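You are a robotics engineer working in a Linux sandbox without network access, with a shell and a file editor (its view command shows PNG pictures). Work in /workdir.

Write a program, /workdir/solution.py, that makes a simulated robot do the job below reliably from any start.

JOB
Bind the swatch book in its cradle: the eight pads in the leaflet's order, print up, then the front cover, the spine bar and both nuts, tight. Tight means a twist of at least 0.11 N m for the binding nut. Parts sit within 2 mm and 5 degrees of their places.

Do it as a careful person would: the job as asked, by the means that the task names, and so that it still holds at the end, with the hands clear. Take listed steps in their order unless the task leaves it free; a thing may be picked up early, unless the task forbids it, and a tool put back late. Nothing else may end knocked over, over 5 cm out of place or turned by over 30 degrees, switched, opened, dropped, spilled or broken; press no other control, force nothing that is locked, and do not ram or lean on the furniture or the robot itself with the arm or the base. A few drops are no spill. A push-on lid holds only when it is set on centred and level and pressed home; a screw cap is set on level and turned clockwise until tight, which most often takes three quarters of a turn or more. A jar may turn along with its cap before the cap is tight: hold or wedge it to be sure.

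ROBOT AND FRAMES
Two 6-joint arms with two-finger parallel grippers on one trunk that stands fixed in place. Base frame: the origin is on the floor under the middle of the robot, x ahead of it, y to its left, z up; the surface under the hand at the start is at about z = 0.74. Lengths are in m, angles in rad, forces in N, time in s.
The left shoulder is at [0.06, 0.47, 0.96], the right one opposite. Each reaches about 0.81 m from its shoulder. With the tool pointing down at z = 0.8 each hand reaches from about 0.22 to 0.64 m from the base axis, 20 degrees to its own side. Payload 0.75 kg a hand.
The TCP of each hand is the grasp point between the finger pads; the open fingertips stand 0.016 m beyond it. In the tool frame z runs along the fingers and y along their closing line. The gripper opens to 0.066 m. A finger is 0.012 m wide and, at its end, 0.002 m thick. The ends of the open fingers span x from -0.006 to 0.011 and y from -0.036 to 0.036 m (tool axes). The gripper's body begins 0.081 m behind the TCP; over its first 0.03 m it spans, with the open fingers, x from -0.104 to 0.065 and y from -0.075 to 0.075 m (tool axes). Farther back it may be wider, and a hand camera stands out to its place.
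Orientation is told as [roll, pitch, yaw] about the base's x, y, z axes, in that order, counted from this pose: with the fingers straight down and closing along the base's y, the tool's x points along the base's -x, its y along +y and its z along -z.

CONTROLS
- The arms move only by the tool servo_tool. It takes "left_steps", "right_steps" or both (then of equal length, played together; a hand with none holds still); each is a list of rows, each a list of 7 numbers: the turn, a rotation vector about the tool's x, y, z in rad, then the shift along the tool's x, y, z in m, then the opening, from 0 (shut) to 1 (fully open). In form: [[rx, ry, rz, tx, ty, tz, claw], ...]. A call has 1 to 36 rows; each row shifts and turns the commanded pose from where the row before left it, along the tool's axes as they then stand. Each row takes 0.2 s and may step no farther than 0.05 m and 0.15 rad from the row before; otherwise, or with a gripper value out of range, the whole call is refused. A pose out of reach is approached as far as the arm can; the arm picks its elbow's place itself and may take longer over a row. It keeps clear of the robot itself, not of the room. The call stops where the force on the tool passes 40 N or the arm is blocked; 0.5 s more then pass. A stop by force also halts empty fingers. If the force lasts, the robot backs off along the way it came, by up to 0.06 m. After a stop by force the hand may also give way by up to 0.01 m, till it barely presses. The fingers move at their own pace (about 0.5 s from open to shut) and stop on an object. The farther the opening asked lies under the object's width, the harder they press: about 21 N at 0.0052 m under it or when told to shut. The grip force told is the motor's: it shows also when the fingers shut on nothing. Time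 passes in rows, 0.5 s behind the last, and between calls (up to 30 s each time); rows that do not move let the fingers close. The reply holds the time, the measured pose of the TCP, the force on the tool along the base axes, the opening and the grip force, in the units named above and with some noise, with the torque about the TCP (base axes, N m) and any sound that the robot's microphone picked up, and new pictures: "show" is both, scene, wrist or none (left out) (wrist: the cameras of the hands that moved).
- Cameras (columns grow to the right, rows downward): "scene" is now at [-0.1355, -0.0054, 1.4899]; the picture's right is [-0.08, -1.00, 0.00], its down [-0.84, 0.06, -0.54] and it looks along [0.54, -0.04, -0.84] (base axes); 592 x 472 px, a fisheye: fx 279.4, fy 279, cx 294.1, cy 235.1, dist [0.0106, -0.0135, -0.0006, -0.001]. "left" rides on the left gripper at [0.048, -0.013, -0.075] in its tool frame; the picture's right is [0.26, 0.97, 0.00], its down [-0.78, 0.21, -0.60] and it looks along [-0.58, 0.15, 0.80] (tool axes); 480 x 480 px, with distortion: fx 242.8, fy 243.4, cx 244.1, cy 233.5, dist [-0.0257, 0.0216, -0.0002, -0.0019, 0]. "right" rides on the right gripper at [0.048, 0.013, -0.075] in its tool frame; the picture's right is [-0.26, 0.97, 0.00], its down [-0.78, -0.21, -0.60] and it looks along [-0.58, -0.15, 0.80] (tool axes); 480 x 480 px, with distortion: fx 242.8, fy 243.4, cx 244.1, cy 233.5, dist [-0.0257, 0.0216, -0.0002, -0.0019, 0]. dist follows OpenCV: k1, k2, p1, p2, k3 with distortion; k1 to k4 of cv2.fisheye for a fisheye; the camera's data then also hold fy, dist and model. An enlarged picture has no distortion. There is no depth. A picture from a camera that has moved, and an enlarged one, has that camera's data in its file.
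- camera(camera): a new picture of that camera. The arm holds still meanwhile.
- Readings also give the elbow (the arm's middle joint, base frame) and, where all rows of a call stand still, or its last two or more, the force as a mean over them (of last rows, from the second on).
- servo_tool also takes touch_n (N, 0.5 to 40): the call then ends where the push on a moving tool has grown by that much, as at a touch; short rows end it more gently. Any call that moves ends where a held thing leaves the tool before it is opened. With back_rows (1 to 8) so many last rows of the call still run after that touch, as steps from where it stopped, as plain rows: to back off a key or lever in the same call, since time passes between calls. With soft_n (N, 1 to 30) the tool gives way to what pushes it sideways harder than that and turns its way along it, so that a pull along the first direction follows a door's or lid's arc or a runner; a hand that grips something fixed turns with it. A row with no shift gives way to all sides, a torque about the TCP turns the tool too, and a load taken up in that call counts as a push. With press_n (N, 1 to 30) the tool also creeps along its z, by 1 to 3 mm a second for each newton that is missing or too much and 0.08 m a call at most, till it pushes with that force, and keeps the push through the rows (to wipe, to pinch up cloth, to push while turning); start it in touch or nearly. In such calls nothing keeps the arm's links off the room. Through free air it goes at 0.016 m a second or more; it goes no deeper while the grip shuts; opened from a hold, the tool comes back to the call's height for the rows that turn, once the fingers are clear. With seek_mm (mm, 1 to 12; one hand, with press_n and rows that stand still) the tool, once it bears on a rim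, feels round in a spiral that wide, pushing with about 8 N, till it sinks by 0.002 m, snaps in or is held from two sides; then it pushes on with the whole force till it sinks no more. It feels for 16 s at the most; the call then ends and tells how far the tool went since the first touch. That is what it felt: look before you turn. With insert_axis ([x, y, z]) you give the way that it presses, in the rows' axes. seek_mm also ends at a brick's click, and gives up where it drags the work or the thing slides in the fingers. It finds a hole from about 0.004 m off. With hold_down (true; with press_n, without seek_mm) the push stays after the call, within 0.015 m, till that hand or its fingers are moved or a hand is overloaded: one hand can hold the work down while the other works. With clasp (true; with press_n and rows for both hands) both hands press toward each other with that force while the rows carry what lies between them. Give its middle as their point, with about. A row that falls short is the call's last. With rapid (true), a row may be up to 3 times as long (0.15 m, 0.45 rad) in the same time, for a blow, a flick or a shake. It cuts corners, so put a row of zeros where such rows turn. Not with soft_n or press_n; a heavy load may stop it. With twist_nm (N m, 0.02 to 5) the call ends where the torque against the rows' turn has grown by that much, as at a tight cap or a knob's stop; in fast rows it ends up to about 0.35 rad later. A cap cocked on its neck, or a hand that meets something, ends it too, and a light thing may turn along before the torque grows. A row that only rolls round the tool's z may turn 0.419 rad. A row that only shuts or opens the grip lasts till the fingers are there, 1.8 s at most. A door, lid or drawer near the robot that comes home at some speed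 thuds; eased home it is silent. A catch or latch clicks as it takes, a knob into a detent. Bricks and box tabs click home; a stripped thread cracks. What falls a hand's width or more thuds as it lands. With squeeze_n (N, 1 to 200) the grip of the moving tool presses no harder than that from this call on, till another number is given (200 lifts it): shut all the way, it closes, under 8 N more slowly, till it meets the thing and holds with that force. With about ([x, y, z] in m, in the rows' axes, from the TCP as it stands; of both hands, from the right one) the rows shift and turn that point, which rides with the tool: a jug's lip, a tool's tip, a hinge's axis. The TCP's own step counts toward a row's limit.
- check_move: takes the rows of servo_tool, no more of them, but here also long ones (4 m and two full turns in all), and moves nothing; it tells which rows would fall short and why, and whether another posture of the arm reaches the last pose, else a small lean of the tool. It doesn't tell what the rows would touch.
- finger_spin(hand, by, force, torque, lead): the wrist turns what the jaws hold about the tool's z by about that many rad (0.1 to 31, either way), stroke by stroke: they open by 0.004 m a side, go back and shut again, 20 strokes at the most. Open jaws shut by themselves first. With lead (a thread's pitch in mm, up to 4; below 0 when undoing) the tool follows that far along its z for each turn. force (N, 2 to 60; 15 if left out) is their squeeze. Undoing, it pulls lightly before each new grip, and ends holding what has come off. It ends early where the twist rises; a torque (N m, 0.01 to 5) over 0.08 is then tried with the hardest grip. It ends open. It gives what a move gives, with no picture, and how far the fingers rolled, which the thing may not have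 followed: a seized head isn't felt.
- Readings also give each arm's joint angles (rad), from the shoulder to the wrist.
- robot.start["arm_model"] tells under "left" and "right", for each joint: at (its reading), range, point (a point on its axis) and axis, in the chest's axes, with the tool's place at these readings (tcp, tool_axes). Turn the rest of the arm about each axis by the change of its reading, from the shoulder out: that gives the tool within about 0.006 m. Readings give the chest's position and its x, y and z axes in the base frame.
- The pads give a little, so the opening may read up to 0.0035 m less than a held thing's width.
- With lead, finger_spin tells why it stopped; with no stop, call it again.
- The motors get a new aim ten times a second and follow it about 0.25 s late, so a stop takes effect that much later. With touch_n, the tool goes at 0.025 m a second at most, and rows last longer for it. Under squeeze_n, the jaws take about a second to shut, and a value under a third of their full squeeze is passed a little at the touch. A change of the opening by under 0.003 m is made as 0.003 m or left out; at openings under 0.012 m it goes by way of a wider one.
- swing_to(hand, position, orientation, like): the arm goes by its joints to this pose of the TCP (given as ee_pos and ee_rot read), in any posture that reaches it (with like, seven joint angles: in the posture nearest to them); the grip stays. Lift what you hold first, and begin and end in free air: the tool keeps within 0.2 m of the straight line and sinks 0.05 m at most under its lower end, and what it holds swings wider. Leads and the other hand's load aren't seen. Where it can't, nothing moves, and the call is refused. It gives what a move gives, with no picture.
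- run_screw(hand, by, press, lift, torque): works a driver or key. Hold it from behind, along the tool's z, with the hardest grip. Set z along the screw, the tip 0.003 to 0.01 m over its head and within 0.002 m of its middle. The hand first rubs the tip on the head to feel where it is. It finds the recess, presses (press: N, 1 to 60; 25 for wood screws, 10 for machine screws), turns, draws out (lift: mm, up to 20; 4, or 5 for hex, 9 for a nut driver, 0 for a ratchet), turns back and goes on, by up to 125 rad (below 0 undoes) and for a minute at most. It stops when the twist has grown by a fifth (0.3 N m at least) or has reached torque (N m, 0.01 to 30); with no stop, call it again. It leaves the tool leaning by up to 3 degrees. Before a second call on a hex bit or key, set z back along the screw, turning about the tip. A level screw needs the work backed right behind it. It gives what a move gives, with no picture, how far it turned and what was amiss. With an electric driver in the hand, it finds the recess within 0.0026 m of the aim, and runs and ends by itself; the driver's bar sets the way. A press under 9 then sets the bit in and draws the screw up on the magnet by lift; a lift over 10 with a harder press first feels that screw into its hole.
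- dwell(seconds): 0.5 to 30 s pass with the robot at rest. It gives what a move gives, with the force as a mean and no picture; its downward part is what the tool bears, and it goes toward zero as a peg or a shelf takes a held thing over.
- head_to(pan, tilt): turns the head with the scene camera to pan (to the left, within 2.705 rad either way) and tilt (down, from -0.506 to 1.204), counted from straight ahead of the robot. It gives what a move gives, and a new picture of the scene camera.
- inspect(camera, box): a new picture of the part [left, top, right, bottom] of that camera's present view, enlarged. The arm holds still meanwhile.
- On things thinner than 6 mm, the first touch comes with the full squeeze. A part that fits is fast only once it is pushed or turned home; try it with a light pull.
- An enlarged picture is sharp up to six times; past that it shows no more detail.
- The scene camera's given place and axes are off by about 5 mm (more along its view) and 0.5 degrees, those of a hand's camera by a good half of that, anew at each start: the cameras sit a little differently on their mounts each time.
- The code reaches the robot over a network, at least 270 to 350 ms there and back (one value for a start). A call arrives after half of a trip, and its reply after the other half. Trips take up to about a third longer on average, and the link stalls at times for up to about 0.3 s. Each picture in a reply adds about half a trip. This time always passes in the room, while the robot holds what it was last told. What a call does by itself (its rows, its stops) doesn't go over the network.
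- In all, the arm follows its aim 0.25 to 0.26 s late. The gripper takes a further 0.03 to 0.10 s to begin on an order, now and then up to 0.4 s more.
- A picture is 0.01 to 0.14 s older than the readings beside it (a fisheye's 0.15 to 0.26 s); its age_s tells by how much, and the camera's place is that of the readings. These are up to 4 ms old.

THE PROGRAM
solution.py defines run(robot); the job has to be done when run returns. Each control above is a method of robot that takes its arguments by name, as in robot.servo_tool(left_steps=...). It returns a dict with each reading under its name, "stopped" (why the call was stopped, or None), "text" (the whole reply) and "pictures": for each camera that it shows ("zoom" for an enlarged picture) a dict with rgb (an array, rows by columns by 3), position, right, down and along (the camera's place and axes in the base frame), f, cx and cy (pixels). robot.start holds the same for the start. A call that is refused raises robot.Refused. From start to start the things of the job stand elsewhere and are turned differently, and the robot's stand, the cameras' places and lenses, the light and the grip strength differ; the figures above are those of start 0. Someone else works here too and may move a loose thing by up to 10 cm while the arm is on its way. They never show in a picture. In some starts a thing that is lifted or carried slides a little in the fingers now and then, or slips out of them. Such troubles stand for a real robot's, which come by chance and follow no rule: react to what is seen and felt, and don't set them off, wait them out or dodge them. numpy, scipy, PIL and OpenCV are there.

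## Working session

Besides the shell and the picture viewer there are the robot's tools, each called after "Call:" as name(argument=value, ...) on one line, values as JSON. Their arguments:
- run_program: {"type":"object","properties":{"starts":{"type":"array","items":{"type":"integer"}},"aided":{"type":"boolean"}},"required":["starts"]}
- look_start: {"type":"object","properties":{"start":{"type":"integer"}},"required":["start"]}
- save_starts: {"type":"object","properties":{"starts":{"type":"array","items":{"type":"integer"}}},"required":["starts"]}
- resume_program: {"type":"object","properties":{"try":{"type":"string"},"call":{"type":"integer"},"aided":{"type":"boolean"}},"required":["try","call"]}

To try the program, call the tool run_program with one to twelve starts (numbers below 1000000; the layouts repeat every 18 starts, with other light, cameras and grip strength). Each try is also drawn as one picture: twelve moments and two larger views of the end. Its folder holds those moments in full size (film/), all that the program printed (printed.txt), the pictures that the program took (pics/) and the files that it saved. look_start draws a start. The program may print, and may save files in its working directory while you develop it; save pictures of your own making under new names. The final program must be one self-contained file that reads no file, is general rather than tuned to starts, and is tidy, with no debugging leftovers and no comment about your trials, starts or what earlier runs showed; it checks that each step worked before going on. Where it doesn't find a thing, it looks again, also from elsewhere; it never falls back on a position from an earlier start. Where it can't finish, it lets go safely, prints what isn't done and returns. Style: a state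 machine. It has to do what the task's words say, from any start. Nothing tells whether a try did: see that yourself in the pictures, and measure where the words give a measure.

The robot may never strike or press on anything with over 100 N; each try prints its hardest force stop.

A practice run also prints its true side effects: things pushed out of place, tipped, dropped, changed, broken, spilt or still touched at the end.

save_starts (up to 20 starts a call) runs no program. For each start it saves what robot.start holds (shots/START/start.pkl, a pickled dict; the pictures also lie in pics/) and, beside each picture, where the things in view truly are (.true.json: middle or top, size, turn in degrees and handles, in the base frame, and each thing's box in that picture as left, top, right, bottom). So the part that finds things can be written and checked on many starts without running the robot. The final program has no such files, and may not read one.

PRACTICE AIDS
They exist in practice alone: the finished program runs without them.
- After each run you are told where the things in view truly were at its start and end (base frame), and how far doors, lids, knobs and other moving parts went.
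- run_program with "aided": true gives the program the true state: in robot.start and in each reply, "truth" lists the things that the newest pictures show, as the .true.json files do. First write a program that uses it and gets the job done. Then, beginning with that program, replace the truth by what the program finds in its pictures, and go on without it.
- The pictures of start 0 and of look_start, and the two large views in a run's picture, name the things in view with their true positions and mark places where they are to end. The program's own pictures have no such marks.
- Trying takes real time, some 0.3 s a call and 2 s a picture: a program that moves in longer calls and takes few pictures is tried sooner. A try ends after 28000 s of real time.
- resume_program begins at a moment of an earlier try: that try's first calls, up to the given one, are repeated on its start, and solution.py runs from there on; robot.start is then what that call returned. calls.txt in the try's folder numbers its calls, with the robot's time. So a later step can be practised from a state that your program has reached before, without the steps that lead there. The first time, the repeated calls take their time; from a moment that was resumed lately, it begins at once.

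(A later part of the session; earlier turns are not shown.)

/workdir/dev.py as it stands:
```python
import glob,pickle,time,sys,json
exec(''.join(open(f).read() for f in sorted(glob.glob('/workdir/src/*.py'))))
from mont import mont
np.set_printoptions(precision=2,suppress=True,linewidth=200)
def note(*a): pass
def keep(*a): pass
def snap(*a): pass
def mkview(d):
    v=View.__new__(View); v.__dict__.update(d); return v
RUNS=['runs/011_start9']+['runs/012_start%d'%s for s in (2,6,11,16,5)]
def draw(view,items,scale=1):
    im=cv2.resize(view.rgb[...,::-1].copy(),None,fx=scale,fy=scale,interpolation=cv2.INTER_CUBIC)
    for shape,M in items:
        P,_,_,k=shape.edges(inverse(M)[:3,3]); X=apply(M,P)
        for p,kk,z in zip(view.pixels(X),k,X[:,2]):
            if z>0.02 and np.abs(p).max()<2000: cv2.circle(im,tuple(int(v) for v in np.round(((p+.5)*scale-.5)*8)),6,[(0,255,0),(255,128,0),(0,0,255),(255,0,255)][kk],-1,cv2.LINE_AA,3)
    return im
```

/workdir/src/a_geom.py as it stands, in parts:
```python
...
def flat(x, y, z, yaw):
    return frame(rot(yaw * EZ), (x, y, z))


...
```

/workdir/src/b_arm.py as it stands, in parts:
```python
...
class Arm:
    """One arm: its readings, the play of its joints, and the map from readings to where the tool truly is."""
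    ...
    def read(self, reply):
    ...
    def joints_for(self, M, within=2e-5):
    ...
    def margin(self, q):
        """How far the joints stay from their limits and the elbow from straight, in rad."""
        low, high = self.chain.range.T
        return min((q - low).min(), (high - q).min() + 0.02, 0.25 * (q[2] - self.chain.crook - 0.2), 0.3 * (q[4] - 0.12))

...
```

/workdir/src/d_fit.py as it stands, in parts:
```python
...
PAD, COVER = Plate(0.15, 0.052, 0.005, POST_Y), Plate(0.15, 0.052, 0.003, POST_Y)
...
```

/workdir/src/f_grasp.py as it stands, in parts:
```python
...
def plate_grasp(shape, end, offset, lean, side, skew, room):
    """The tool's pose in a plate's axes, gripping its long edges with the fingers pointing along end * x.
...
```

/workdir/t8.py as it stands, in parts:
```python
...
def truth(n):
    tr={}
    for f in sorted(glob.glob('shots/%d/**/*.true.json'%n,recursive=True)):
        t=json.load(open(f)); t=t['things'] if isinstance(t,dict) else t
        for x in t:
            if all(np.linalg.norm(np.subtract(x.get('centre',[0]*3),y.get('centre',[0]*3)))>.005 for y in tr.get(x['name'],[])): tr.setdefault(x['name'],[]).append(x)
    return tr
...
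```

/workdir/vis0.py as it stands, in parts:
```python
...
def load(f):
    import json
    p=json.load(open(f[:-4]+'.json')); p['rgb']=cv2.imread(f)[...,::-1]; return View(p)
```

```bash
cd /workdir && python3 - <<'E'
exec(open('t8.py').read().split("if __name__")[0])
class R: start=pickle.load(open('shots/0/start.pkl','rb'))
arms=[Arm(R,h) for h in('left','right')]
for a in arms:
    c=a.chain; print(c.range.T,c.shoulder,c.upper,c.fore,c.hand,c.crook,c.sign)
print(R.start['arm_model']['left']['range'])
for n in (11,15):
    tr=truth(n); t=tr['green swatch pad'][0]
    M=flat(*t['centre'][:2],.763,np.radians(t['yaw']))
    a=arms[0]
    for off in (.03,.066):
      for lean in (0,10,20,30,43):
        for side in (0,8,14,20):
            toward = np.sign(M[:3, 1] @ (M[:3, 3] - a.chain.shoulder))
            g=plate_grasp(PAD,-a.inward,off,np.radians(lean),np.radians(toward*side),0,.03)
            q=a.joints_for(M@g); print(n,off,lean,side,q,round(a.margin(q),3))
    break
E
```

```text
[[-3.05 -1.82  0.03 -3.05 -1.83 -3.05]
 [ 3.05  1.22  3.11  3.05  2.2   3.05]] [0.06 0.47 0.96] 0.30584540212336037 0.2999803493564203 0.19973287160605285 0.19582633008811945 [-1.  1.  1. -1.  1. -1.]
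[[-3.05 -1.82  0.03 -3.05 -1.83 -3.05]
 [ 3.05  1.22  3.11  3.05  2.2   3.05]] [ 0.06 -0.47  0.96] 0.30590106243686055 0.30001408300278165 0.19981814231946007 0.19598473313531473 [1. 1. 1. 1. 1. 1.]
[[-3.05433, 3.05433], [-1.81514, 1.22173], [0.0, 0.0], [0.03491, 3.10669], [-3.05433, 3.05433], [-1.8326, 2.19911], [-3.05433, 3.05433]]
11 0.03 0 0 [-0.5   1.31  0.3  -0.    1.54 -1.65] -0.067
11 0.03 0 8 [-0.5   1.31  0.3   0.01  1.39 -1.66] -0.07
11 0.03 0 14 [-0.5   1.32  0.3   0.02  1.28 -1.66] -0.081
11 0.03 0 20 [-0.51  1.34  0.3   0.03  1.16 -1.67] -0.095
11 0.03 10 0 [-0.44  1.31  0.3  -0.17  1.53 -1.59] -0.072
11 0.03 10 8 [-0.44  1.32  0.3  -0.17  1.39 -1.56] -0.075
11 0.03 10 14 [-0.45  1.33  0.3  -0.18  1.27 -1.55] -0.086
11 0.03 10 20 [-0.45  1.34  0.3  -0.18  1.16 -1.52] -0.1
11 0.03 20 0 [-0.39  1.33  0.3  -0.35  1.53 -1.53] -0.086
11 0.03 20 8 [-0.39  1.33  0.3  -0.36  1.4  -1.47] -0.09
11 0.03 20 14 [-0.39  1.34  0.3  -0.37  1.29 -1.43] -0.1
11 0.03 20 20 [-0.39  1.36  0.3  -0.39  1.18 -1.38] -0.115
11 0.03 30 0 [-0.34  1.35  0.3  -0.52  1.54 -1.46] -0.109
11 0.03 30 8 [-0.34  1.36  0.3  -0.54  1.42 -1.39] -0.113
11 0.03 30 14 [-0.33  1.37  0.3  -0.56  1.33 -1.32] -0.124
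11 0.03 30 20 [-0.33  1.38  0.3  -0.59  1.23 -1.25] -0.138
11 0.03 43 0 [-0.28  1.39  0.3  -0.74  1.58 -1.39] -0.151
11 0.03 43 8 [-0.28  1.4   0.3  -0.77  1.48 -1.29] -0.156
11 0.03 43 14 [-0.28  1.41  0.3  -0.79  1.4  -1.2 ] -0.167
11 0.03 43 20 [-0.27  1.42  0.3  -0.82  1.32 -1.11] -0.18
11 0.066 0 0 [-0.45  1.31  0.3   0.    1.54 -1.6 ] -0.067
11 0.066 0 8 [-0.45  1.31  0.3   0.    1.39 -1.6 ] -0.07
11 0.066 0 14 [-0.45  1.32  0.3   0.01  1.28 -1.6 ] -0.081
11 0.066 0 20 [-0.45  1.34  0.3   0.01  1.16 -1.6 ] -0.095
11 0.066 10 0 [-0.39  1.31  0.3  -0.17  1.54 -1.54] -0.072
11 0.066 10 8 [-0.39  1.32  0.3  -0.18  1.4  -1.51] -0.075
11 0.066 10 14 [-0.39  1.33  0.3  -0.19  1.28 -1.49] -0.086
11 0.066 10 20 [-0.39  1.34  0.3  -0.2   1.17 -1.46] -0.1
11 0.066 20 0 [-0.34  1.33  0.3  -0.35  1.55 -1.48] -0.086
11 0.066 20 8 [-0.33  1.33  0.3  -0.36  1.42 -1.42] -0.09
11 0.066 20 14 [-0.33  1.34  0.3  -0.38  1.31 -1.38] -0.1
11 0.066 20 20 [-0.33  1.36  0.3  -0.41  1.2  -1.33] -0.115
11 0.066 30 0 [-0.29  1.35  0.3  -0.52  1.57 -1.42] -0.109
11 0.066 30 8 [-0.28  1.36  0.3  -0.54  1.45 -1.34] -0.113
11 0.066 30 14 [-0.28  1.37  0.3  -0.57  1.36 -1.28] -0.124
11 0.066 30 20 [-0.27  1.38  0.3  -0.6   1.26 -1.2 ] -0.138
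11 0.066 43 0 [-0.23  1.39  0.3  -0.73  1.61 -1.35] -0.151
11 0.066 43 8 [-0.23  1.4   0.3  -0.76  1.51 -1.25] -0.155
11 0.066 43 14 [-0.22  1.41  0.3  -0.79  1.44 -1.17] -0.166
11 0.066 43 20 [-0.22  1.42  0.3  -0.82  1.36 -1.08] -0.179
```

View /workdir/shots/11/pics/000_scene.png

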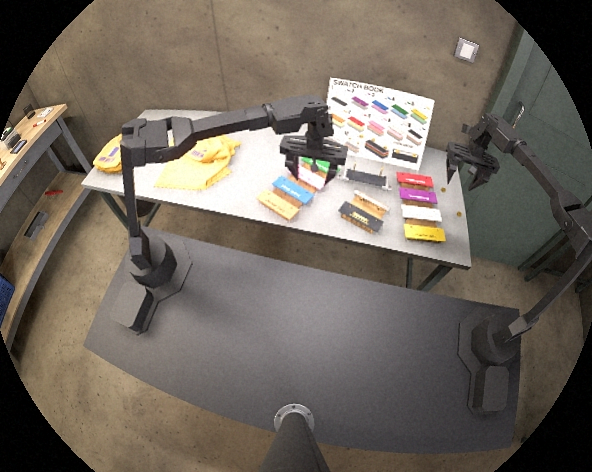

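```bash
cd /workdir && ls -la --time-style=full-iso runs | tail -32; for r in 024_start9 012_start2 012_start6 012_start11 012_start16 012_start5; do echo $r; ls -la --time-style=full-iso runs/$r | head -12; done; tail -3 runs/024_start9/calls.txt; python3 - <<'E'
exec(open('t8.py').read().split("if __name__")[0])
names=set()
for n in range(18): names|=set(truth(n))
print(names)
for n in range(18):
    tr=truth(n); print(n,[(t['centre'][:2],t['yaw']) for t in tr.get('pad rest',[])],[(t['centre'][:2],t['yaw']) for t in tr.get('cover rest',[])],[t['centre'][:2] for t in tr.get('binding nut',[])])
E
```

```text
drwxr-xr-x  4 agent agent 4096 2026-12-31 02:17:17.003052080 +0000 008_start9
drwxr-xr-x  4 agent agent 4096 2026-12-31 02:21:42.259707860 +0000 009_start9
drwxr-xr-x  4 agent agent 4096 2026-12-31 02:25:45.403719484 +0000 010_start9
drwxr-xr-x  4 agent agent 4096 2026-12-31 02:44:14.503772506 +0000 011_start9
drwxr-xr-x  4 agent agent 4096 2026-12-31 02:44:26.955773101 +0000 012_start11
drwxr-xr-x  4 agent agent 4096 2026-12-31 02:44:31.355773311 +0000 012_start16
drwxr-xr-x  4 agent agent 4096 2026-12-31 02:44:19.591772749 +0000 012_start2
drwxr-xr-x  4 agent agent 4096 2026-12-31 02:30:40.327733583 +0000 012_start3
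drwxr-xr-x  4 agent agent 4096 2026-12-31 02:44:36.371773551 +0000 012_start5
drwxr-xr-x  4 agent agent 4096 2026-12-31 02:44:23.407772932 +0000 012_start6
drwxr-xr-x  5 agent agent 4096 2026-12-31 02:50:37.115790797 +0000 013_start1
drwxr-xr-x  5 agent agent 4096 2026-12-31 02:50:34.351790665 +0000 013_start15
drwxr-xr-x  5 agent agent 4096 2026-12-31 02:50:33.827790640 +0000 013_start3
drwxr-xr-x  5 agent agent 4096 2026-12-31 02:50:36.691790777 +0000 013_start4
drwxr-xr-x  5 agent agent 4096 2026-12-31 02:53:45.427799800 +0000 014_start9
drwxr-xr-x  5 agent agent 4096 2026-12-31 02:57:39.747811002 +0000 015_start9
drwxr-xr-x  4 agent agent 4096 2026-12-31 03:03:13.883826975 +0000 016_start9
drwxr-xr-x  4 agent agent 4096 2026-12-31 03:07:05.991838072 +0000 017_start9
drwxr-xr-x  4 agent agent 4096 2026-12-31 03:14:53.315860413 +0000 018_start9
drwxr-xr-x  4 agent agent 4096 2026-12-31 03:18:20.231870305 +0000 019_start9
drwxr-xr-x  4 agent agent 4096 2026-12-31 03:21:46.595880170 +0000 020_start9
drwxr-xr-x  4 agent agent 4096 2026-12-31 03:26:43.175894348 +0000 021_start9
drwxr-xr-x  5 agent agent 4096 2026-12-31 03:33:40.603914304 +0000 022_start9
drwxr-xr-x  4 agent agent 4096 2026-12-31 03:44:49.099946262 +0000 023_start9
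drwxr-xr-x  5 agent agent 4096 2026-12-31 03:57:17.167982025 +0000 024_start9
drwxr-xr-x  5 agent agent 4096 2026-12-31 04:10:46.172020700 +0000 025_start9
drwxr-xr-x  5 agent agent 4096 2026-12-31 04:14:26.828031249 +0000 026_start9
drwxr-xr-x  5 agent agent 4096 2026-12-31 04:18:00.024041441 +0000 027_start9
drwxr-xr-x  5 agent agent 4096 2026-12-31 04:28:08.472070529 +0000 028_start9
drwxr-xr-x  5 agent agent 4096 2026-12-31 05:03:51.076172959 +0000 029_start9
drwxr-xr-x  5 agent agent 4096 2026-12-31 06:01:44.560339013 +0000 030_start9
drwxr-xr-x  5 agent agent 4096 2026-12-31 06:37:24.348441308 +0000 031_start9
024_start9
total 1200
drwxr-xr-x  5 agent agent    4096 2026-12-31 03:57:17.167982025 +0000 .
drwxr-xr-x 42 agent agent    4096 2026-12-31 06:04:00.052345490 +0000 ..
-rw-r--r--  1 agent agent    7645 1970-01-01 00:00:00.000000000 +0000 calls.txt
drwxr-xr-x  2 agent agent    4096 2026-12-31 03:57:00.780828137 +0000 dev
drwxr-xr-x  2 agent agent    4096 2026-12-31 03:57:16.671982001 +0000 film
-rw-r--r--  1 agent agent 1120718 1970-01-01 00:00:00.000000000 +0000 film.png
-rw-r--r--  1 agent agent   12564 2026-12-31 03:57:00.780828137 +0000 log.txt
drwxr-xr-x  2 agent agent    4096 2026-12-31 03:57:00.748094308 +0000 pics
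-rw-r--r--  1 agent agent       0 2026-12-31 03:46:28.450533893 +0000 printed.txt
-rw-r--r--  1 agent agent   60797 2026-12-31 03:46:28.161312652 +0000 solution.py
012_start2
total 112356
drwxr-xr-x  4 agent agent     4096 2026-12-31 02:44:19.591772749 +0000 .
drwxr-xr-x 42 agent agent     4096 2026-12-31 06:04:00.052345490 +0000 ..
-rw-r--r--  1 agent agent     1962 1970-01-01 00:00:00.000000000 +0000 calls.txt
-rw-r--r--  1 agent agent  2242677 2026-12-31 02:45:11.809097508 +0000 cams.pkl
-rw-r--r--  1 agent agent 30463751 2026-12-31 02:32:34.219739028 +0000 data.pkl
drwxr-xr-x  2 agent agent     4096 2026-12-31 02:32:40.135739311 +0000 film
-rw-r--r--  1 agent agent  1131983 1970-01-01 00:00:00.000000000 +0000 film.png
-rw-r--r--  1 agent agent     3500 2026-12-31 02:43:18.987769852 +0000 found.pkl
drwxr-xr-x  2 agent agent     4096 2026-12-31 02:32:32.974500589 +0000 pics
-rw-r--r--  1 agent agent        0 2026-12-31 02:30:31.682607890 +0000 printed.txt
-rw-r--r--  1 agent agent 81160164 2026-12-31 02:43:47.983771238 +0000 sight.pkl
012_start6
total 99532
drwxr-xr-x  4 agent agent     4096 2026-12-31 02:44:23.407772932 +0000 .
drwxr-xr-x 42 agent agent     4096 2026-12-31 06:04:00.052345490 +0000 ..
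-rw-r--r--  1 agent agent     1775 1970-01-01 00:00:00.000000000 +0000 calls.txt
-rw-r--r--  1 agent agent  2240947 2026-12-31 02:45:22.558816117 +0000 cams.pkl
-rw-r--r--  1 agent agent 28388499 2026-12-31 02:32:28.651738762 +0000 data.pkl
drwxr-xr-x  2 agent agent     4096 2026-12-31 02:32:34.803739056 +0000 film
-rw-r--r--  1 agent agent  1142343 1970-01-01 00:00:00.000000000 +0000 film.png
-rw-r--r--  1 agent agent     3843 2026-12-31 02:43:23.894857524 +0000 found.pkl
drwxr-xr-x  2 agent agent     4096 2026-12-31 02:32:27.413931023 +0000 pics
-rw-r--r--  1 agent agent       99 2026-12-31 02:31:16.095735293 +0000 printed.txt
-rw-r--r--  1 agent agent 70094261 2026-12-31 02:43:58.039771719 +0000 sight.pkl
012_start11
total 95208
drwxr-xr-x  4 agent agent     4096 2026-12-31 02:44:26.955773101 +0000 .
drwxr-xr-x 42 agent agent     4096 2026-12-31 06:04:00.052345490 +0000 ..
-rw-r--r--  1 agent agent     1710 1970-01-01 00:00:00.000000000 +0000 calls.txt
-rw-r--r--  1 agent agent  2240377 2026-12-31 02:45:18.997107949 +0000 cams.pkl
-rw-r--r--  1 agent agent 27696608 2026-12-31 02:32:12.567737993 +0000 data.pkl
drwxr-xr-x  2 agent agent     4096 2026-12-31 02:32:18.371738270 +0000 film
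-rw-r--r--  1 agent agent  1096537 1970-01-01 00:00:00.000000000 +0000 film.png
-rw-r--r--  1 agent agent     3158 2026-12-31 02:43:28.615494628 +0000 found.pkl
drwxr-xr-x  2 agent agent     4096 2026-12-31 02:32:11.182957107 +0000 pics
-rw-r--r--  1 agent agent      127 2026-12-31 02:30:58.427734448 +0000 printed.txt
-rw-r--r--  1 agent agent 66407317 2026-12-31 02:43:57.991771716 +0000 sight.pkl
012_start16
total 108088
drwxr-xr-x  4 agent agent     4096 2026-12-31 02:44:31.355773311 +0000 .
drwxr-xr-x 42 agent agent     4096 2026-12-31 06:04:00.052345490 +0000 ..
-rw-r--r--  1 agent agent     1898 1970-01-01 00:00:00.000000000 +0000 calls.txt
-rw-r--r--  1 agent agent  2242106 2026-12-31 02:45:32.207636215 +0000 cams.pkl
-rw-r--r--  1 agent agent 29771996 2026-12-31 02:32:38.743739244 +0000 data.pkl
drwxr-xr-x  2 agent agent     4096 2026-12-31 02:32:45.875739585 +0000 film
-rw-r--r--  1 agent agent  1140035 1970-01-01 00:00:00.000000000 +0000 film.png
-rw-r--r--  1 agent agent     3157 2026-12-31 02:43:33.596703131 +0000 found.pkl
drwxr-xr-x  2 agent agent     4096 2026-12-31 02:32:37.513343432 +0000 pics
-rw-r--r--  1 agent agent       32 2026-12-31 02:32:12.027737967 +0000 printed.txt
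-rw-r--r--  1 agent agent 77471684 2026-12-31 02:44:07.383772165 +0000 sight.pkl
012_start5
total 112348
drwxr-xr-x  4 agent agent     4096 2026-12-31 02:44:36.371773551 +0000 .
drwxr-xr-x 42 agent agent     4096 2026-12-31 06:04:00.052345490 +0000 ..
-rw-r--r--  1 agent agent     1962 1970-01-01 00:00:00.000000000 +0000 calls.txt
-rw-r--r--  1 agent agent  2242665 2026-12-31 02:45:29.934790968 +0000 cams.pkl
-rw-r--r--  1 agent agent 30463602 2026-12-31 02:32:28.891738773 +0000 data.pkl
drwxr-xr-x  2 agent agent     4096 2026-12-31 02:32:35.139739072 +0000 film
-rw-r--r--  1 agent agent  1118343 1970-01-01 00:00:00.000000000 +0000 film.png
-rw-r--r--  1 agent agent     3328 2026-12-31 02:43:38.440586739 +0000 found.pkl
drwxr-xr-x  2 agent agent     4096 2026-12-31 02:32:27.674173660 +0000 pics
-rw-r--r--  1 agent agent        0 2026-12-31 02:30:31.091733142 +0000 printed.txt
-rw-r--r--  1 agent agent 81164715 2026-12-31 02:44:07.827772187 +0000 sight.pkl
355 796.9 s servo_tool
356 799.0 s servo_tool
357 799.3 s camera
{'white swatch pad', 'yellow swatch pad', 'leaflet', 'cover rest', 'spine bar', 'orange swatch pad', 'front cover', 'red swatch pad', 'purple swatch pad', 'pad rest', 'pink swatch pad', 'green swatch pad', 'back cover', 'blue swatch pad', 'binding nut'}
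0 [([0.441, 0.085], -84.0), ([0.442, -0.295], -98.0)] [([0.362, -0.103], -90.0)] [[0.48, -0.482], [0.44, -0.435]]
1 [([0.436, -0.186], -93.0), ([0.462, 0.246], -83.0)] [([0.333, -0.008], -90.0)] [[0.448, -0.327], [0.58, -0.34]]
2 [([0.497, -0.197], -83.0), ([0.502, 0.297], -85.0)] [([0.437, 0.103], -105.0)] [[0.483, -0.313], [0.582, -0.341]]
3 [] [([0.46, 0.08], -79.0)] []
4 [([0.505, -0.301], -90.0), ([0.522, 0.131], -93.0)] [([0.401, -0.107], -80.0)] [[0.405, -0.412], [0.548, -0.412]]
5 [([0.498, -0.227], -82.0), ([0.496, 0.218], -94.0)] [([0.449, -0.034], -97.0)] [[0.411, -0.376], [0.474, -0.351]]
6 [([0.508, 0.138], -62.0), ([0.517, -0.321], -99.0)] [([0.402, -0.1], -78.0)] [[0.491, -0.444], [0.587, -0.451]]
7 [([0.499, 0.159], -98.0), ([0.469, -0.251], -88.0)] [([0.409, -0.035], -97.0)] [[0.371, -0.365], [0.61, -0.436]]
8 [([0.436, 0.211], -113.0), ([0.467, -0.25], -99.0)] [([0.361, -0.046], -92.0)] [[0.431, -0.389], [0.51, -0.371]]
9 [([0.458, 0.188], -89.0), ([0.449, -0.209], -98.0)] [([0.353, -0.003], -105.0)] [[0.387, -0.334], [0.503, -0.373]]
10 [([0.468, -0.185], -90.0), ([0.427, 0.284], -87.0)] [([0.387, 0.087], -76.0)] [[0.432, -0.29], [0.432, -0.332]]
11 [([0.552, -0.272], -82.0), ([0.53, 0.17], -114.0)] [([0.475, -0.075], -111.0)] [[0.565, -0.443], [0.673, -0.383]]
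12 [([0.42, -0.196], -90.0), ([0.432, 0.222], -89.0)] [([0.359, 0.029], -90.0)] [[0.351, -0.332], [0.413, -0.317]]
13 [([0.433, -0.246], -79.0), ([0.451, 0.248], -86.0)] [([0.362, -0.013], -107.0)] [[0.359, -0.394], [0.569, -0.383]]
14 [([0.46, -0.203], -94.0), ([0.436, 0.2], -105.0)] [([0.365, -0.003], -88.0)] [[0.394, -0.309]]
15 [([0.539, 0.184], -109.0), ([0.553, -0.277], -99.0)] [([0.469, -0.083], -88.0)] [[0.421, -0.416]]
16 [([0.512, -0.131], -93.0), ([0.49, 0.334], -85.0)] [([0.43, 0.077], -57.0)] [[0.446, -0.282], [0.644, -0.261]]
17 [([0.45, 0.192], -82.0), ([0.425, -0.236], -84.0)] [([0.385, -0.027], -75.0)] [[0.442, -0.364]]
```

```bash
cd /workdir && grep -v -E "  hover|  sink" runs/024_start9/log.txt | cut -c1-150 | head -150; grep -E "above|down|held|book" runs/026_start9/log.txt
```

```text
  62 == thread ['purple'] 
  64 held [ 0.11 -0.01  0.05  4.12  1.33 -0.12] 1 1
  64 goal [529.76 -11.66 822.15]
  73 held [-0.08 -0.06 -0.06  2.07 -6.44  2.6 ] 1 1
  83 book right [ 0.49  0.27 -0.5  -0.19  2.58  0.54 -0.63 -0.41 -0.74] 0.9737 0.8696 0.9375
  83 == choose ['blue'] t=0
  83 grasp left 0.5674 (0.04, 35, 0)
  83 grasp right 8.471 (0.066, 39, 3)
  86 book left [-0.34 -0.29  1.33  1.35  2.17  0.86 -1.   -0.4   2.16] 0.972 0.913 1
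  86 == pick ['blue'] t=0
  88 above [ 0.69 -0.61  0.56  1.19  0.84  0.41] 1 1
  90 down [ 0.18  0.38 -0.15 -0.28  1.5   0.19] 1 1
  93 at grasp [-0.17  1.08  1.17  5.9  17.33 12.91]
  94 width 0.0515 13.4
  96 held [ 0.93 -0.4   1.1  -0.47 -8.89 14.13] 0.9524 1
  96 == thread ['blue'] t=0
  98 held [ 0.02 -0.01 -0.09 -0.31  0.45 -0.53] 0.9048 1
  98 goal [529.68 -12.04 822.99]
 104 held [ -0.06  -0.03   0.98  -5.24 -24.38  -1.06] 0.9048 1
 114 book left [-0.22  0.08 -0.61 -0.52  1.42 -1.6  -0.36 -0.68  1.64] 1 1 1
 114 == choose ['green'] t=0
 114 grasp left 0.5462 (0.04, 35, 0)
 114 grasp right inf None
 114 == pick ['green'] t=0
 116 above [ 0.7  -0.56  0.06  9.95  2.78  0.43] 1 1
 119 down [0.01 0.26 0.17 1.86 3.27 3.82] 1 1
 121 at grasp [ 0.07  0.7   0.24 -6.31  8.11  0.04]
 122 width 0.0512 12.8
 124 held [-0.37 -0.39  0.31 -7.63  2.31  8.36] 0.9385 1
 124 == thread ['green'] t=0
 126 held [ 0.05 -0.    0.24  6.35 -2.29  1.25] 0.9219 0.9286
 126 goal [529.78 -11.93 822.38]
 132 held [-0.01  0.01  0.04 -4.15 -2.1  -0.35] 0.875 0.8571
 142 book left [-0.08 -0.31 -1.45 -0.08 -1.21  2.04 -0.02 -0.78 -2.65] 0.9899 1 1
 142 == choose ['yellow'] t=0
 142 grasp left 2.049 (0.05, 35, 0)
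 142 grasp right 0.2755 (0.03, 35, 0)
 145 book right [ 0.37  0.7   2.58  1.24 -2.01 -1.64  0.41 -0.65 -4.65] 0.9737 0.9722 1
 145 == pick ['yellow'] t=0
 147 above [ 0.7  -0.08 -0.23  2.65 -6.06 -1.61] 1 1
 150 down [-0.22  0.38  0.59  5.6  -5.26 -1.36] 1 1
 152 at grasp [-1.47 -1.49 -0.9  -7.86 13.42 -4.68]
 153 width 0.0512 12.5
 155 held [-0.25 -1.22  0.11  6.02  3.99 -6.84] 1 0.9444
 155 == thread ['yellow'] t=0
 157 held [-0.   -0.02  0.01  0.28  0.71 -0.2 ] 0.9861 0.9444
 157 goal [530.11 -12.03 823.53]
 163 held [-0.02  0.01 -0.   -0.76 -1.53  0.48] 1 1
 171 book right [ 0.7  -0.53 -1.08  0.3  -3.83 -1.1   0.46 -0.32 -2.74] 0.9825 1 1
 171 == choose ['orange'] t=0
 171 grasp left 0.5625 (0.04, 35, 0)
 171 grasp right 1.455 (0.05, 35, 0)
 174 book left [-0.27  0.07 -0.57  0.1  -0.02  2.05  0.34 -0.32 -1.86] 1 1 1
 174 == pick ['orange'] t=0
 176 above [ 0.41 -0.28 -0.23 -1.38  0.32  2.87] 1 1
 179 down [ 0.31  0.28  0.01  1.03  0.9  -3.71] 1 1
 181 at grasp [-0.01  1.55 -0.47  0.64 -1.03 -0.79]
 182 width 0.0515 12
 184 held [ 0.54 -1.36  0.95 -7.53 -6.19  3.67] 0.9677 1
 184 == thread ['orange'] t=0
 186 held [ 0.07  0.    0.1   1.74  1.   -0.77] 0.9032 0.9286
 186 goal [529.63 -12.24 821.88]
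 195 held [ -0.05   0.01   0.84  -2.23 -19.43   0.15] 0.9032 0.9286
 205 book left [-0.03  0.56  0.57 -1.28  1.82 -2.79  0.4   0.05  4.1 ] 1 0 1
 205 == choose ['red'] t=0
 205 grasp left inf None
 205 grasp right 0.2736 (0.03, 35, 0)
 208 book right [ 0.37 -0.21  1.    0.17 -3.41  0.54  0.28 -0.11 -0.2 ] 0.9825 0.9583 1
 208 == pick ['red'] t=0
 210 above [ 0.35 -0.64  0.   -0.82 -7.04 -3.38] 1 1
 213 down [-0.7   0.67  0.45  4.13 -5.54  1.19] 1 1
 215 at grasp [-1.71 -2.52 -0.36  6.68 11.76  2.16]
 216 width 0.0512 11.9
 218 held [ -0.2   -2.23   0.23  -3.88  -0.08 -11.43] 0.8889 0.9412
 218 == thread ['red'] t=0
 220 held [ 0.06  0.03 -0.01 -3.8  -0.11  0.12] 1 1
 220 goal [530.03 -12.53 823.43]
 229 held [ 0.02 -0.02  0.25  1.86  7.58  0.12] 1 1
 237 book right [-0.06 -0.01 -1.33  0.93 -2.35  1.11  0.09  0.08  2.5 ] 1 0.7647 1
 237 == choose ['pink'] t=0
 237 grasp left 0.5724 (0.04, 35, 0)
 237 grasp right inf None
 240 book left [ 0.01  0.25  0.13  1.32  0.15  1.35 -0.16  0.    3.46] 1 0.7143 1
 240 == pick ['pink'] t=0
 242 above [ 0.68 -0.84  0.07  1.    0.09 -2.06] 1 1
 245 down [0.06 0.49 0.08 0.33 0.1  2.06] 1 1
 248 at grasp [-1.47  2.54 -0.22 -2.4  10.16  5.28]
 249 width 0.0515 11.5
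 251 held [ 0.6  -1.63  1.08 -7.48 -4.54 20.72] 0.9516 1
 251 == thread ['pink'] t=0
 253 held [-0.02 -0.02 -0.01  1.39  0.39 -0.46] 0.9365 0.8571
 253 goal [530.14 -12.32 822.27]
 262 held [ -0.05  -0.11   1.     1.54 -22.48  -2.57] 0.918 1
 269 book left [ 0.07  0.1  -0.53 -0.13  0.31  2.29 -0.04 -0.04  1.46] 1 0 1
 269 == choose ['white'] t=0
 269 grasp left 14.68 (0.066, 39, 9)
 269 grasp right 0.3075 (0.03, 35, 0)
 272 book right [ 0.15  0.03  0.22  1.42 -1.79 -4.22  0.23  0.09  2.28] 0.991 1 1
 272 == pick ['white'] t=0
 274 above [ 0.43  0.15 -0.55  1.04 -7.05 -1.35] 1 1
 277 down [-0.02  0.26 -0.02  3.62 -5.8  -0.6 ] 1 1
 279 at grasp [ 0.06  0.47 -0.33 -5.98 15.03 -3.1 ]
 280 width 0.0512 12.4
 282 held [-0.92  0.45  1.31  6.53  7.73  1.83] 1 1
 282 == thread ['white'] t=0
 284 held [ 0.05  0.01 -0.02 -0.46  1.88  0.09] 1 1
 284 goal [530.21 -12.49 821.97]
 295 held [-0.01  0.01  0.32  1.36  8.42 -0.4 ] 1 1
 304 book right [-0.16 -0.07 -0.04  0.4  -1.84 -1.64 -0.4   0.17 -5.38] 0.9886 1 1
 304 == choose ['cover'] t=0
 304 grasp left 0.6082 (0.04, 35, 0)
 304 grasp right 4.111 (0.05, 24, 0)
 307 book left [-0.18  0.23 -0.05  0.72  1.95 -1.74 -0.34  0.28 -2.5 ] 1 0 1
 307 == pick ['cover'] t=0
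 309 above [ 0.04 -0.08  0.78  1.31  6.96 -1.6 ] 1 0.9286
 311 down [ 0.14  0.08 -0.21 -2.55  4.77  0.84] 1 0.9286
 313 at grasp [0.38 1.76 0.75 5.76 7.31 7.15]
 314 width 0.0512 11
 316 held [  0.38  -1.33   0.56  -9.19 -10.09   7.51] 0.9848 0.7857
 316 == thread ['cover'] t=0
 318 held [ -0.3    0.04  -0.17 -10.42  -9.45   1.89] 0.9545 0.8571
 318 goal [530.31 -12.22 821.9 ]
 325 held [ 0.23 -0.12  0.57 17.33 -0.99 -1.87] 0.9545 1
 333 book left [ 0.03 -0.23 -0.87  0.4   0.18  3.59  0.34  0.5  -5.67] 1 0 1
 333 == choose ['bar'] t=0
 333 grasp left 1.88 (0.052, 35, 3)
 333 grasp right 3.551 (0.052, 30, 0)
 333 == pick ['bar'] t=0
 335 above [ 0.01 -0.55  0.41  0.13 -6.33 -1.22] 1 0.8214
 337 down [ 0.04  0.64 -0.28  0.76  0.24  0.62] 1 0.5
 340 at grasp [ 0.03  0.07  0.4   4.12 10.22 13.43]
 341 width 0.0158 12.4
 343 held [  0.2   -0.8    0.5    1.35   2.13 -13.78] 1 0.5
 343 == thread ['bar'] t=0
 345 held [-0.18  0.12  0.48  0.66 -1.14  1.39] 1 0.5714
 345 goal [530.06 -12.2  821.03]
 352 held [ 0.07 -0.04  0.37  2.37  1.55 -0.59] 1 0.5714
 357 book left [ 0.02 -0.3  -0.6  -0.14 -0.33  1.9  -0.23 -0.13  1.97] 1 0 1
 357 == choose [] t=0
 363 above [ 0.59  1.58  0.01  0.02 -0.01 -0.  ] 1 1
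 365 down [-0.09 -0.04  0.02  0.01 -0.02 -0.  ] 1 1
 370 held [-0.55  2.04  0.04  0.09 -0.11 -0.  ] 1 1
 372 book right [-0.27 -0.63  0.22 -0.03  0.09  2.36  0.06 -0.08  0.16] 0.9273 0 1
 373 held [-0.02  0.11  0.02  0.07 -0.06 -0.  ] 0.5455 0.9375
```

```bash
cd /workdir && cut -c1-200 runs/030_start9/log.txt | head -60; ls runs/024_start9/dev | head -30
```

```text
 627 squeeze 14 0.018 11.7
 628 stroke [ -0.73  -5.03  -1.24 -22.3    7.63  -7.44] F [13.8, 9.5, 2.0] M [0.02, 0.14, 0.22] 0.0189 12.9 lag [  2.63   9.44 -17.28   2.17 -10.37 -12.96]
 629 stroke [ -1.21  -3.48  -3.87 -13.8   13.23   3.94] F [14.0, 12.4, 3.5] M [0.02, 0.08, 0.08] 0.0177 12.5 lag [  5.84   0.56 -13.27   0.24 -21.68  -6.08]
 630 stroke [-0.85 -2.35 -1.33  1.13  2.37  2.78] F [12.7, 11.5, 4.1] M [-0.02, 0.16, 0.03] 0.018 13 lag [  8.36   3.9  -26.67 -18.69  -6.95  14.06]
 631 open [  3.25   1.88   4.21  13.52 -14.65   7.54] F [5.0, 5.4, 4.3] M [-0.16, 0.16, 0.05] 0.0329 0 lag [  7.66   2.88 -12.42 -23.53   0.09  23.15]
 632    truth [([0.533, -0.01, 0.809], -91.0, 0), ([0.533, -0.06, 0.817], 123.0, 0), ([0.517, -0.01, 0.79], -90.0, 0)]
 634 squeeze 14 0.0183 12.2
 635 stroke [ 0.1   3.41  4.32 -1.66 -6.98 -1.28] F [8.4, 4.5, 3.4] M [0.0, 0.17, 0.15] 0.018 12 lag [ -3.08  10.05 -15.3   -2.53   2.14  -0.88]
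 636 stroke [  0.61   2.84   4.09  10.85   7.01 -13.8 ] F [7.7, 4.3, 2.1] M [0.02, 0.18, 0.32] 0.0183 13.2 lag [ -2.23   7.83  -9.65 -12.    -0.55 -12.18]
 637 stroke [-1.28  1.62  1.42  2.93  3.94  0.99] F [6.6, 4.6, 4.0] M [-0.1, 0.19, 0.18] 0.0192 12.3 lag [ -3.66   6.85 -11.55 -16.7   -0.96  -3.55]
 638 open [ 1.9  -0.54  1.71  1.76 -4.01  6.27] F [1.3, 0.0, 0.0] M [0.12, -0.19, 0.01] 0.0332 0.1 lag [  2.66   5.77 -10.23 -20.73   2.59  13.42]
 639    truth [([0.534, -0.009, 0.809], -91.0, 0), ([0.533, -0.06, 0.817], 88.0, 0), ([0.518, -0.01, 0.79], -90.0, 0)]
 641 squeeze 14 0.0186 11.7
 642 stroke [  0.35  -6.44  -2.33 -15.23   8.68  -4.1 ] F [15.2, 11.0, 1.2] M [0.05, 0.1, 0.13] 0.018 12.4 lag [  7.3   11.54 -27.05  -1.52  -5.31   0.42]
 643 stroke [-0.67 -3.38 -4.82 -8.71 16.43 -9.92] F [13.9, 12.8, 3.0] M [0.0, 0.2, 0.19] 0.0174 11.8 lag [  8.07   2.34 -25.14  -0.86  -8.01 -10.52]
 644 stroke [ -3.47  -1.    -5.74 -10.5   10.03  14.19] F [12.2, 11.0, 5.5] M [-0.11, 0.26, -0.03] 0.0164 12.2 lag [  6.44  -3.27 -29.68 -14.72  -8.78  17.51]
 645 open [ 2.9   4.96  3.98 10.43 -7.96 13.55] F [0.9, 1.2, 3.6] M [0.08, -0.03, -0.07] 0.0332 0.1 lag [  6.81  -3.48  -4.28 -23.46  -7.23  22.65]
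 646    truth [([0.534, -0.01, 0.809], -91.0, 0), ([0.533, -0.061, 0.816], 88.0, 0), ([0.517, -0.011, 0.79], -90.0, 0)]
 648 squeeze 18 0.0189 16.1
 649 stroke [ 0.51  1.27  4.12 -3.53 -7.34 -1.91] F [12.1, 9.0, 3.1] M [0.07, 0.32, 0.19] 0.0189 16.1 lag [  3.19   6.93 -19.3    0.46  -2.53  -1.97]
 650 stroke [ 0.6   1.59  4.52  4.23 -0.75 -9.07] F [11.2, 7.2, 2.0] M [0.04, 0.27, 0.23] 0.0189 16.3 lag [  2.18   8.16 -17.29   0.46  -1.71 -13.19]
 651 stroke [  0.13   1.69   1.95  12.57  15.96 -15.59] F [5.4, 4.6, 6.1] M [-0.16, 0.11, 0.2] 0.0198 18.5 lag [  4.32   2.36  -8.71 -17.08 -11.   -16.98]
 652 open [ 3.53  2.06  3.9  11.12 -4.66  4.76] F [3.3, 2.4, 2.2] M [-0.08, 0.18, 0.03] 0.0332 0 lag [  7.54   1.57  -5.09 -22.06  -1.8   15.99]
 653    truth [([0.534, -0.01, 0.809], -91.0, 0), ([0.533, -0.061, 0.816], 51.0, 0), ([0.517, -0.01, 0.79], -90.0, 0)]
 655 squeeze 18 0.0192 16.5
 656 stroke [ -0.13   0.71   2.93  -1.18 -13.74  10.23] F [11.5, 7.9, 2.7] M [-0.08, 0.26, 0.16] 0.0183 15.9 lag [ -0.43  11.94 -17.66  -8.57   2.33  11.55]
 657 stroke [  0.33   1.73   3.38  11.12   9.7  -18.29] F [6.4, 3.9, 3.7] M [-0.04, 0.27, 0.28] 0.0183 17.2 lag [ -0.06   9.96 -12.4  -16.69   0.05 -11.45]
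 658 stroke [ -0.43   1.74   2.21  14.65  11.19 -20.94] F [6.7, 4.2, 3.7] M [-0.09, 0.2, 0.45] 0.0198 17.9 lag [ -1.1    9.02 -12.48 -22.97   2.34 -25.05]
 659 open [ 2.73 -0.49  2.89  0.71 -5.48  6.29] F [4.6, 3.8, 0.5] M [-0.07, 0.01, 0.02] 0.0325 0.1 lag [  4.73   7.49  -6.92 -20.73  -1.44  12.12]
 660    truth [([0.534, -0.009, 0.809], -91.0, 0), ([0.533, -0.06, 0.817], 51.0, 0), ([0.517, -0.01, 0.79], -90.0, 0)]
 662 squeeze 24 0.0189 19.6
 663 stroke [ -0.95  -3.42  -2.43 -17.69  -3.95   8.2 ] F [9.0, 5.3, 3.8] M [0.04, 0.14, 0.07] 0.0186 18.3 lag [ -0.2    8.6  -20.63  -1.97   1.53  -0.02]
 664 stroke [ -1.29  -2.61  -2.01  -6.19  18.48 -12.49] F [12.6, 9.4, 3.3] M [0.0, 0.27, 0.33] 0.018 20.4 lag [  2.     4.44 -18.52  -2.04  -7.86 -21.24]
 665 stroke [-1.9  -3.11 -3.13 -1.89 15.35 -6.77] F [12.9, 11.8, 3.8] M [-0.08, 0.13, 0.2] 0.0186 21.7 lag [  4.91   3.3  -27.2  -15.36  -5.99 -11.04]
 666 open [ 2.89  1.75  4.2   7.86 -9.89 13.38] F [4.2, 3.2, 1.4] M [-0.05, 0.1, 0.02] 0.0325 0.4 lag [  5.01   3.39  -9.84 -25.26  -0.69  20.05]
 667    truth [([0.534, -0.01, 0.809], -91.0, 0), ([0.534, -0.061, 0.816], 50.0, 0), ([0.518, -0.011, 0.79], -90.0, 0)]
 669 squeeze 24 0.0192 19.9
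 670 stroke [  0.1    2.68   4.45   1.8  -14.02   2.64] F [9.0, 4.4, 3.0] M [0.09, 0.22, 0.15] 0.0192 19.2 lag [ -2.61  10.3  -16.37  -7.98   3.42   3.23]
 671 stroke [ 0.76  2.47  4.34  4.51 -5.19 -2.5 ] F [7.5, 3.1, 3.8] M [0.06, 0.32, 0.28] 0.0192 19.3 lag [ -3.82   8.73 -10.13  -7.42   2.46  -3.81]
 672 stroke [-0.32  0.94  1.6   9.92  4.38  0.05] F [4.9, 3.7, 3.2] M [-0.11, 0.24, 0.11] 0.0186 18.6 lag [ -0.62   7.54 -13.62 -30.82   5.05  15.19]
 673 open [ 2.13 -0.92  2.3   6.95 -0.44  1.52] F [4.6, 3.3, 0.6] M [-0.04, 0.0, 0.04] 0.0325 0 lag [  3.69   7.32 -10.91 -27.38   3.93  19.81]
 674    truth [([0.533, -0.009, 0.809], -91.0, 0), ([0.533, -0.06, 0.817], 20.0, 0), ([0.517, -0.01, 0.79], -90.0, 0)]
 676 squeeze 200 0.0183 32.9
 677 stroke [ -0.3   -4.29  -2.9  -18.35  14.44 -16.41] F [11.4, 7.1, 3.4] M [0.02, 0.31, 0.43] 0.0177 32.8 lag [  1.53   6.92 -18.99  -0.81  -1.7  -21.39]
 678 stroke [ -0.12  -4.77  -3.73  -7.87  29.14 -16.28] F [13.8, 10.4, 3.1] M [-0.09, 0.1, 0.37] 0.0186 32.9 lag [  8.79  -1.73 -11.67  -3.43 -20.81 -33.14]
 679 stroke [ -2.6   -4.34  -4.87 -14.67   7.93  10.2 ] F [13.7, 12.0, 5.4] M [0.01, 0.2, 0.11] 0.017 33.5 lag [  9.32  -0.98 -27.    -9.57 -14.35  -5.71]
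 680 open [  1.24   2.02   2.35  -1.86 -14.86  23.08] F [0.9, 0.5, 1.8] M [0.14, -0.15, -0.04] 0.0332 0 lag [  5.65  -1.53  -9.22 -14.35  -7.18   9.52]
 681    truth [([0.534, -0.01, 0.809], -91.0, 0), ([0.534, -0.06, 0.817], 18.0, 0), ([0.518, -0.01, 0.79], -90.0, 0)]
 683 squeeze 200 0.0186 33.1
 684 stroke [-0.02  2.3   4.71 -2.31 -5.03 -4.03] F [10.1, 7.3, 2.8] M [0.01, 0.15, 0.17] 0.0177 33.1 lag [  2.06   9.64 -17.58   2.4   -3.26 -13.91]
 685 stroke [  0.96   2.87   4.4   13.38  17.46 -26.09] F [10.1, 5.4, 2.3] M [-0.04, 0.39, 0.59] 0.018 33 lag [  3.19   4.59  -5.02  -5.19 -12.46 -42.44]
 686 stroke [-0.41  1.8   1.72 12.39 -2.51  0.96] F [3.9, 2.2, 6.7] M [-0.18, 0.21, 0.34] 0.0189 33.1 lag [  3.43   6.13 -16.58 -24.74   5.25 -12.94]
 687 open [  2.36   2.1    4.52   2.8  -14.83  24.67] F [2.1, 2.2, 0.1] M [-0.1, -0.04, 0.03] 0.0329 0.3 lag [  6.27   4.13  -2.19 -22.92  -6.67  15.04]
 688    truth [([0.534, -0.01, 0.809], -91.0, 0), ([0.533, -0.06, 0.816], -1.0, 0), ([0.517, -0.01, 0.79], -90.0, 0)]
 690 squeeze 200 0.0186 32.4
 691 stroke [ -0.48  -0.85   0.13 -10.29  -4.04   8.11] F [10.9, 5.9, 3.6] M [0.06, 0.24, 0.22] 0.0186 33.5 lag [  1.21   6.66 -14.7   -4.61  -3.28  -0.94]
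 692 stroke [-0.56 -0.36  0.88  4.18  2.3  -5.11] F [8.1, 5.1, 3.9] M [0.03, 0.27, 0.25] 0.0177 32.9 lag [  2.44   8.54 -22.86 -17.84   4.69   1.66]
 693 stroke [-0.02  0.94  1.08  3.25 12.12 -7.98] F [7.1, 5.2, 5.0] M [-0.05, 0.28, 0.29] 0.0186 33.2 lag [  2.56   2.26  -9.46 -19.59  -9.45  -8.07]
 694 open [ 2.06  3.32  3.95  4.47 -6.42 11.81] F [2.7, 2.3, 1.0] M [-0.07, 0.05, 0.0] 0.0325 0 lag [  2.15   2.24  -4.12 -25.32  -2.28  20.01]
 695    truth [([0.534, -0.009, 0.809], -91.0, 0), ([0.534, -0.06, 0.817], -2.0, 0), ([0.518, -0.01, 0.79], -90.0, 0)]
0062.ckpt
0064_001_held.jpg
0069_002_hover.jpg
0073_003_held.jpg
0080_004_low.jpg
0083.ckpt
0083_005_book.jpg
0086.ckpt
0086_006_book.jpg
0088_007_above.jpg
0090_008_down.jpg
0096.ckpt
0096_009_held.jpg
0098_010_held.jpg
0101_011_hover.jpg
0104_012_held.jpg
0111_013_low.jpg
0114.ckpt
0114_014_book.jpg
0116_015_above.jpg
0119_016_down.jpg
0124.ckpt
0124_017_held.jpg
0126_018_held.jpg
0129_019_hover.jpg
0132_020_held.jpg
0139_021_low.jpg
0142.ckpt
0142_022_book.jpg
0145.ckpt
```

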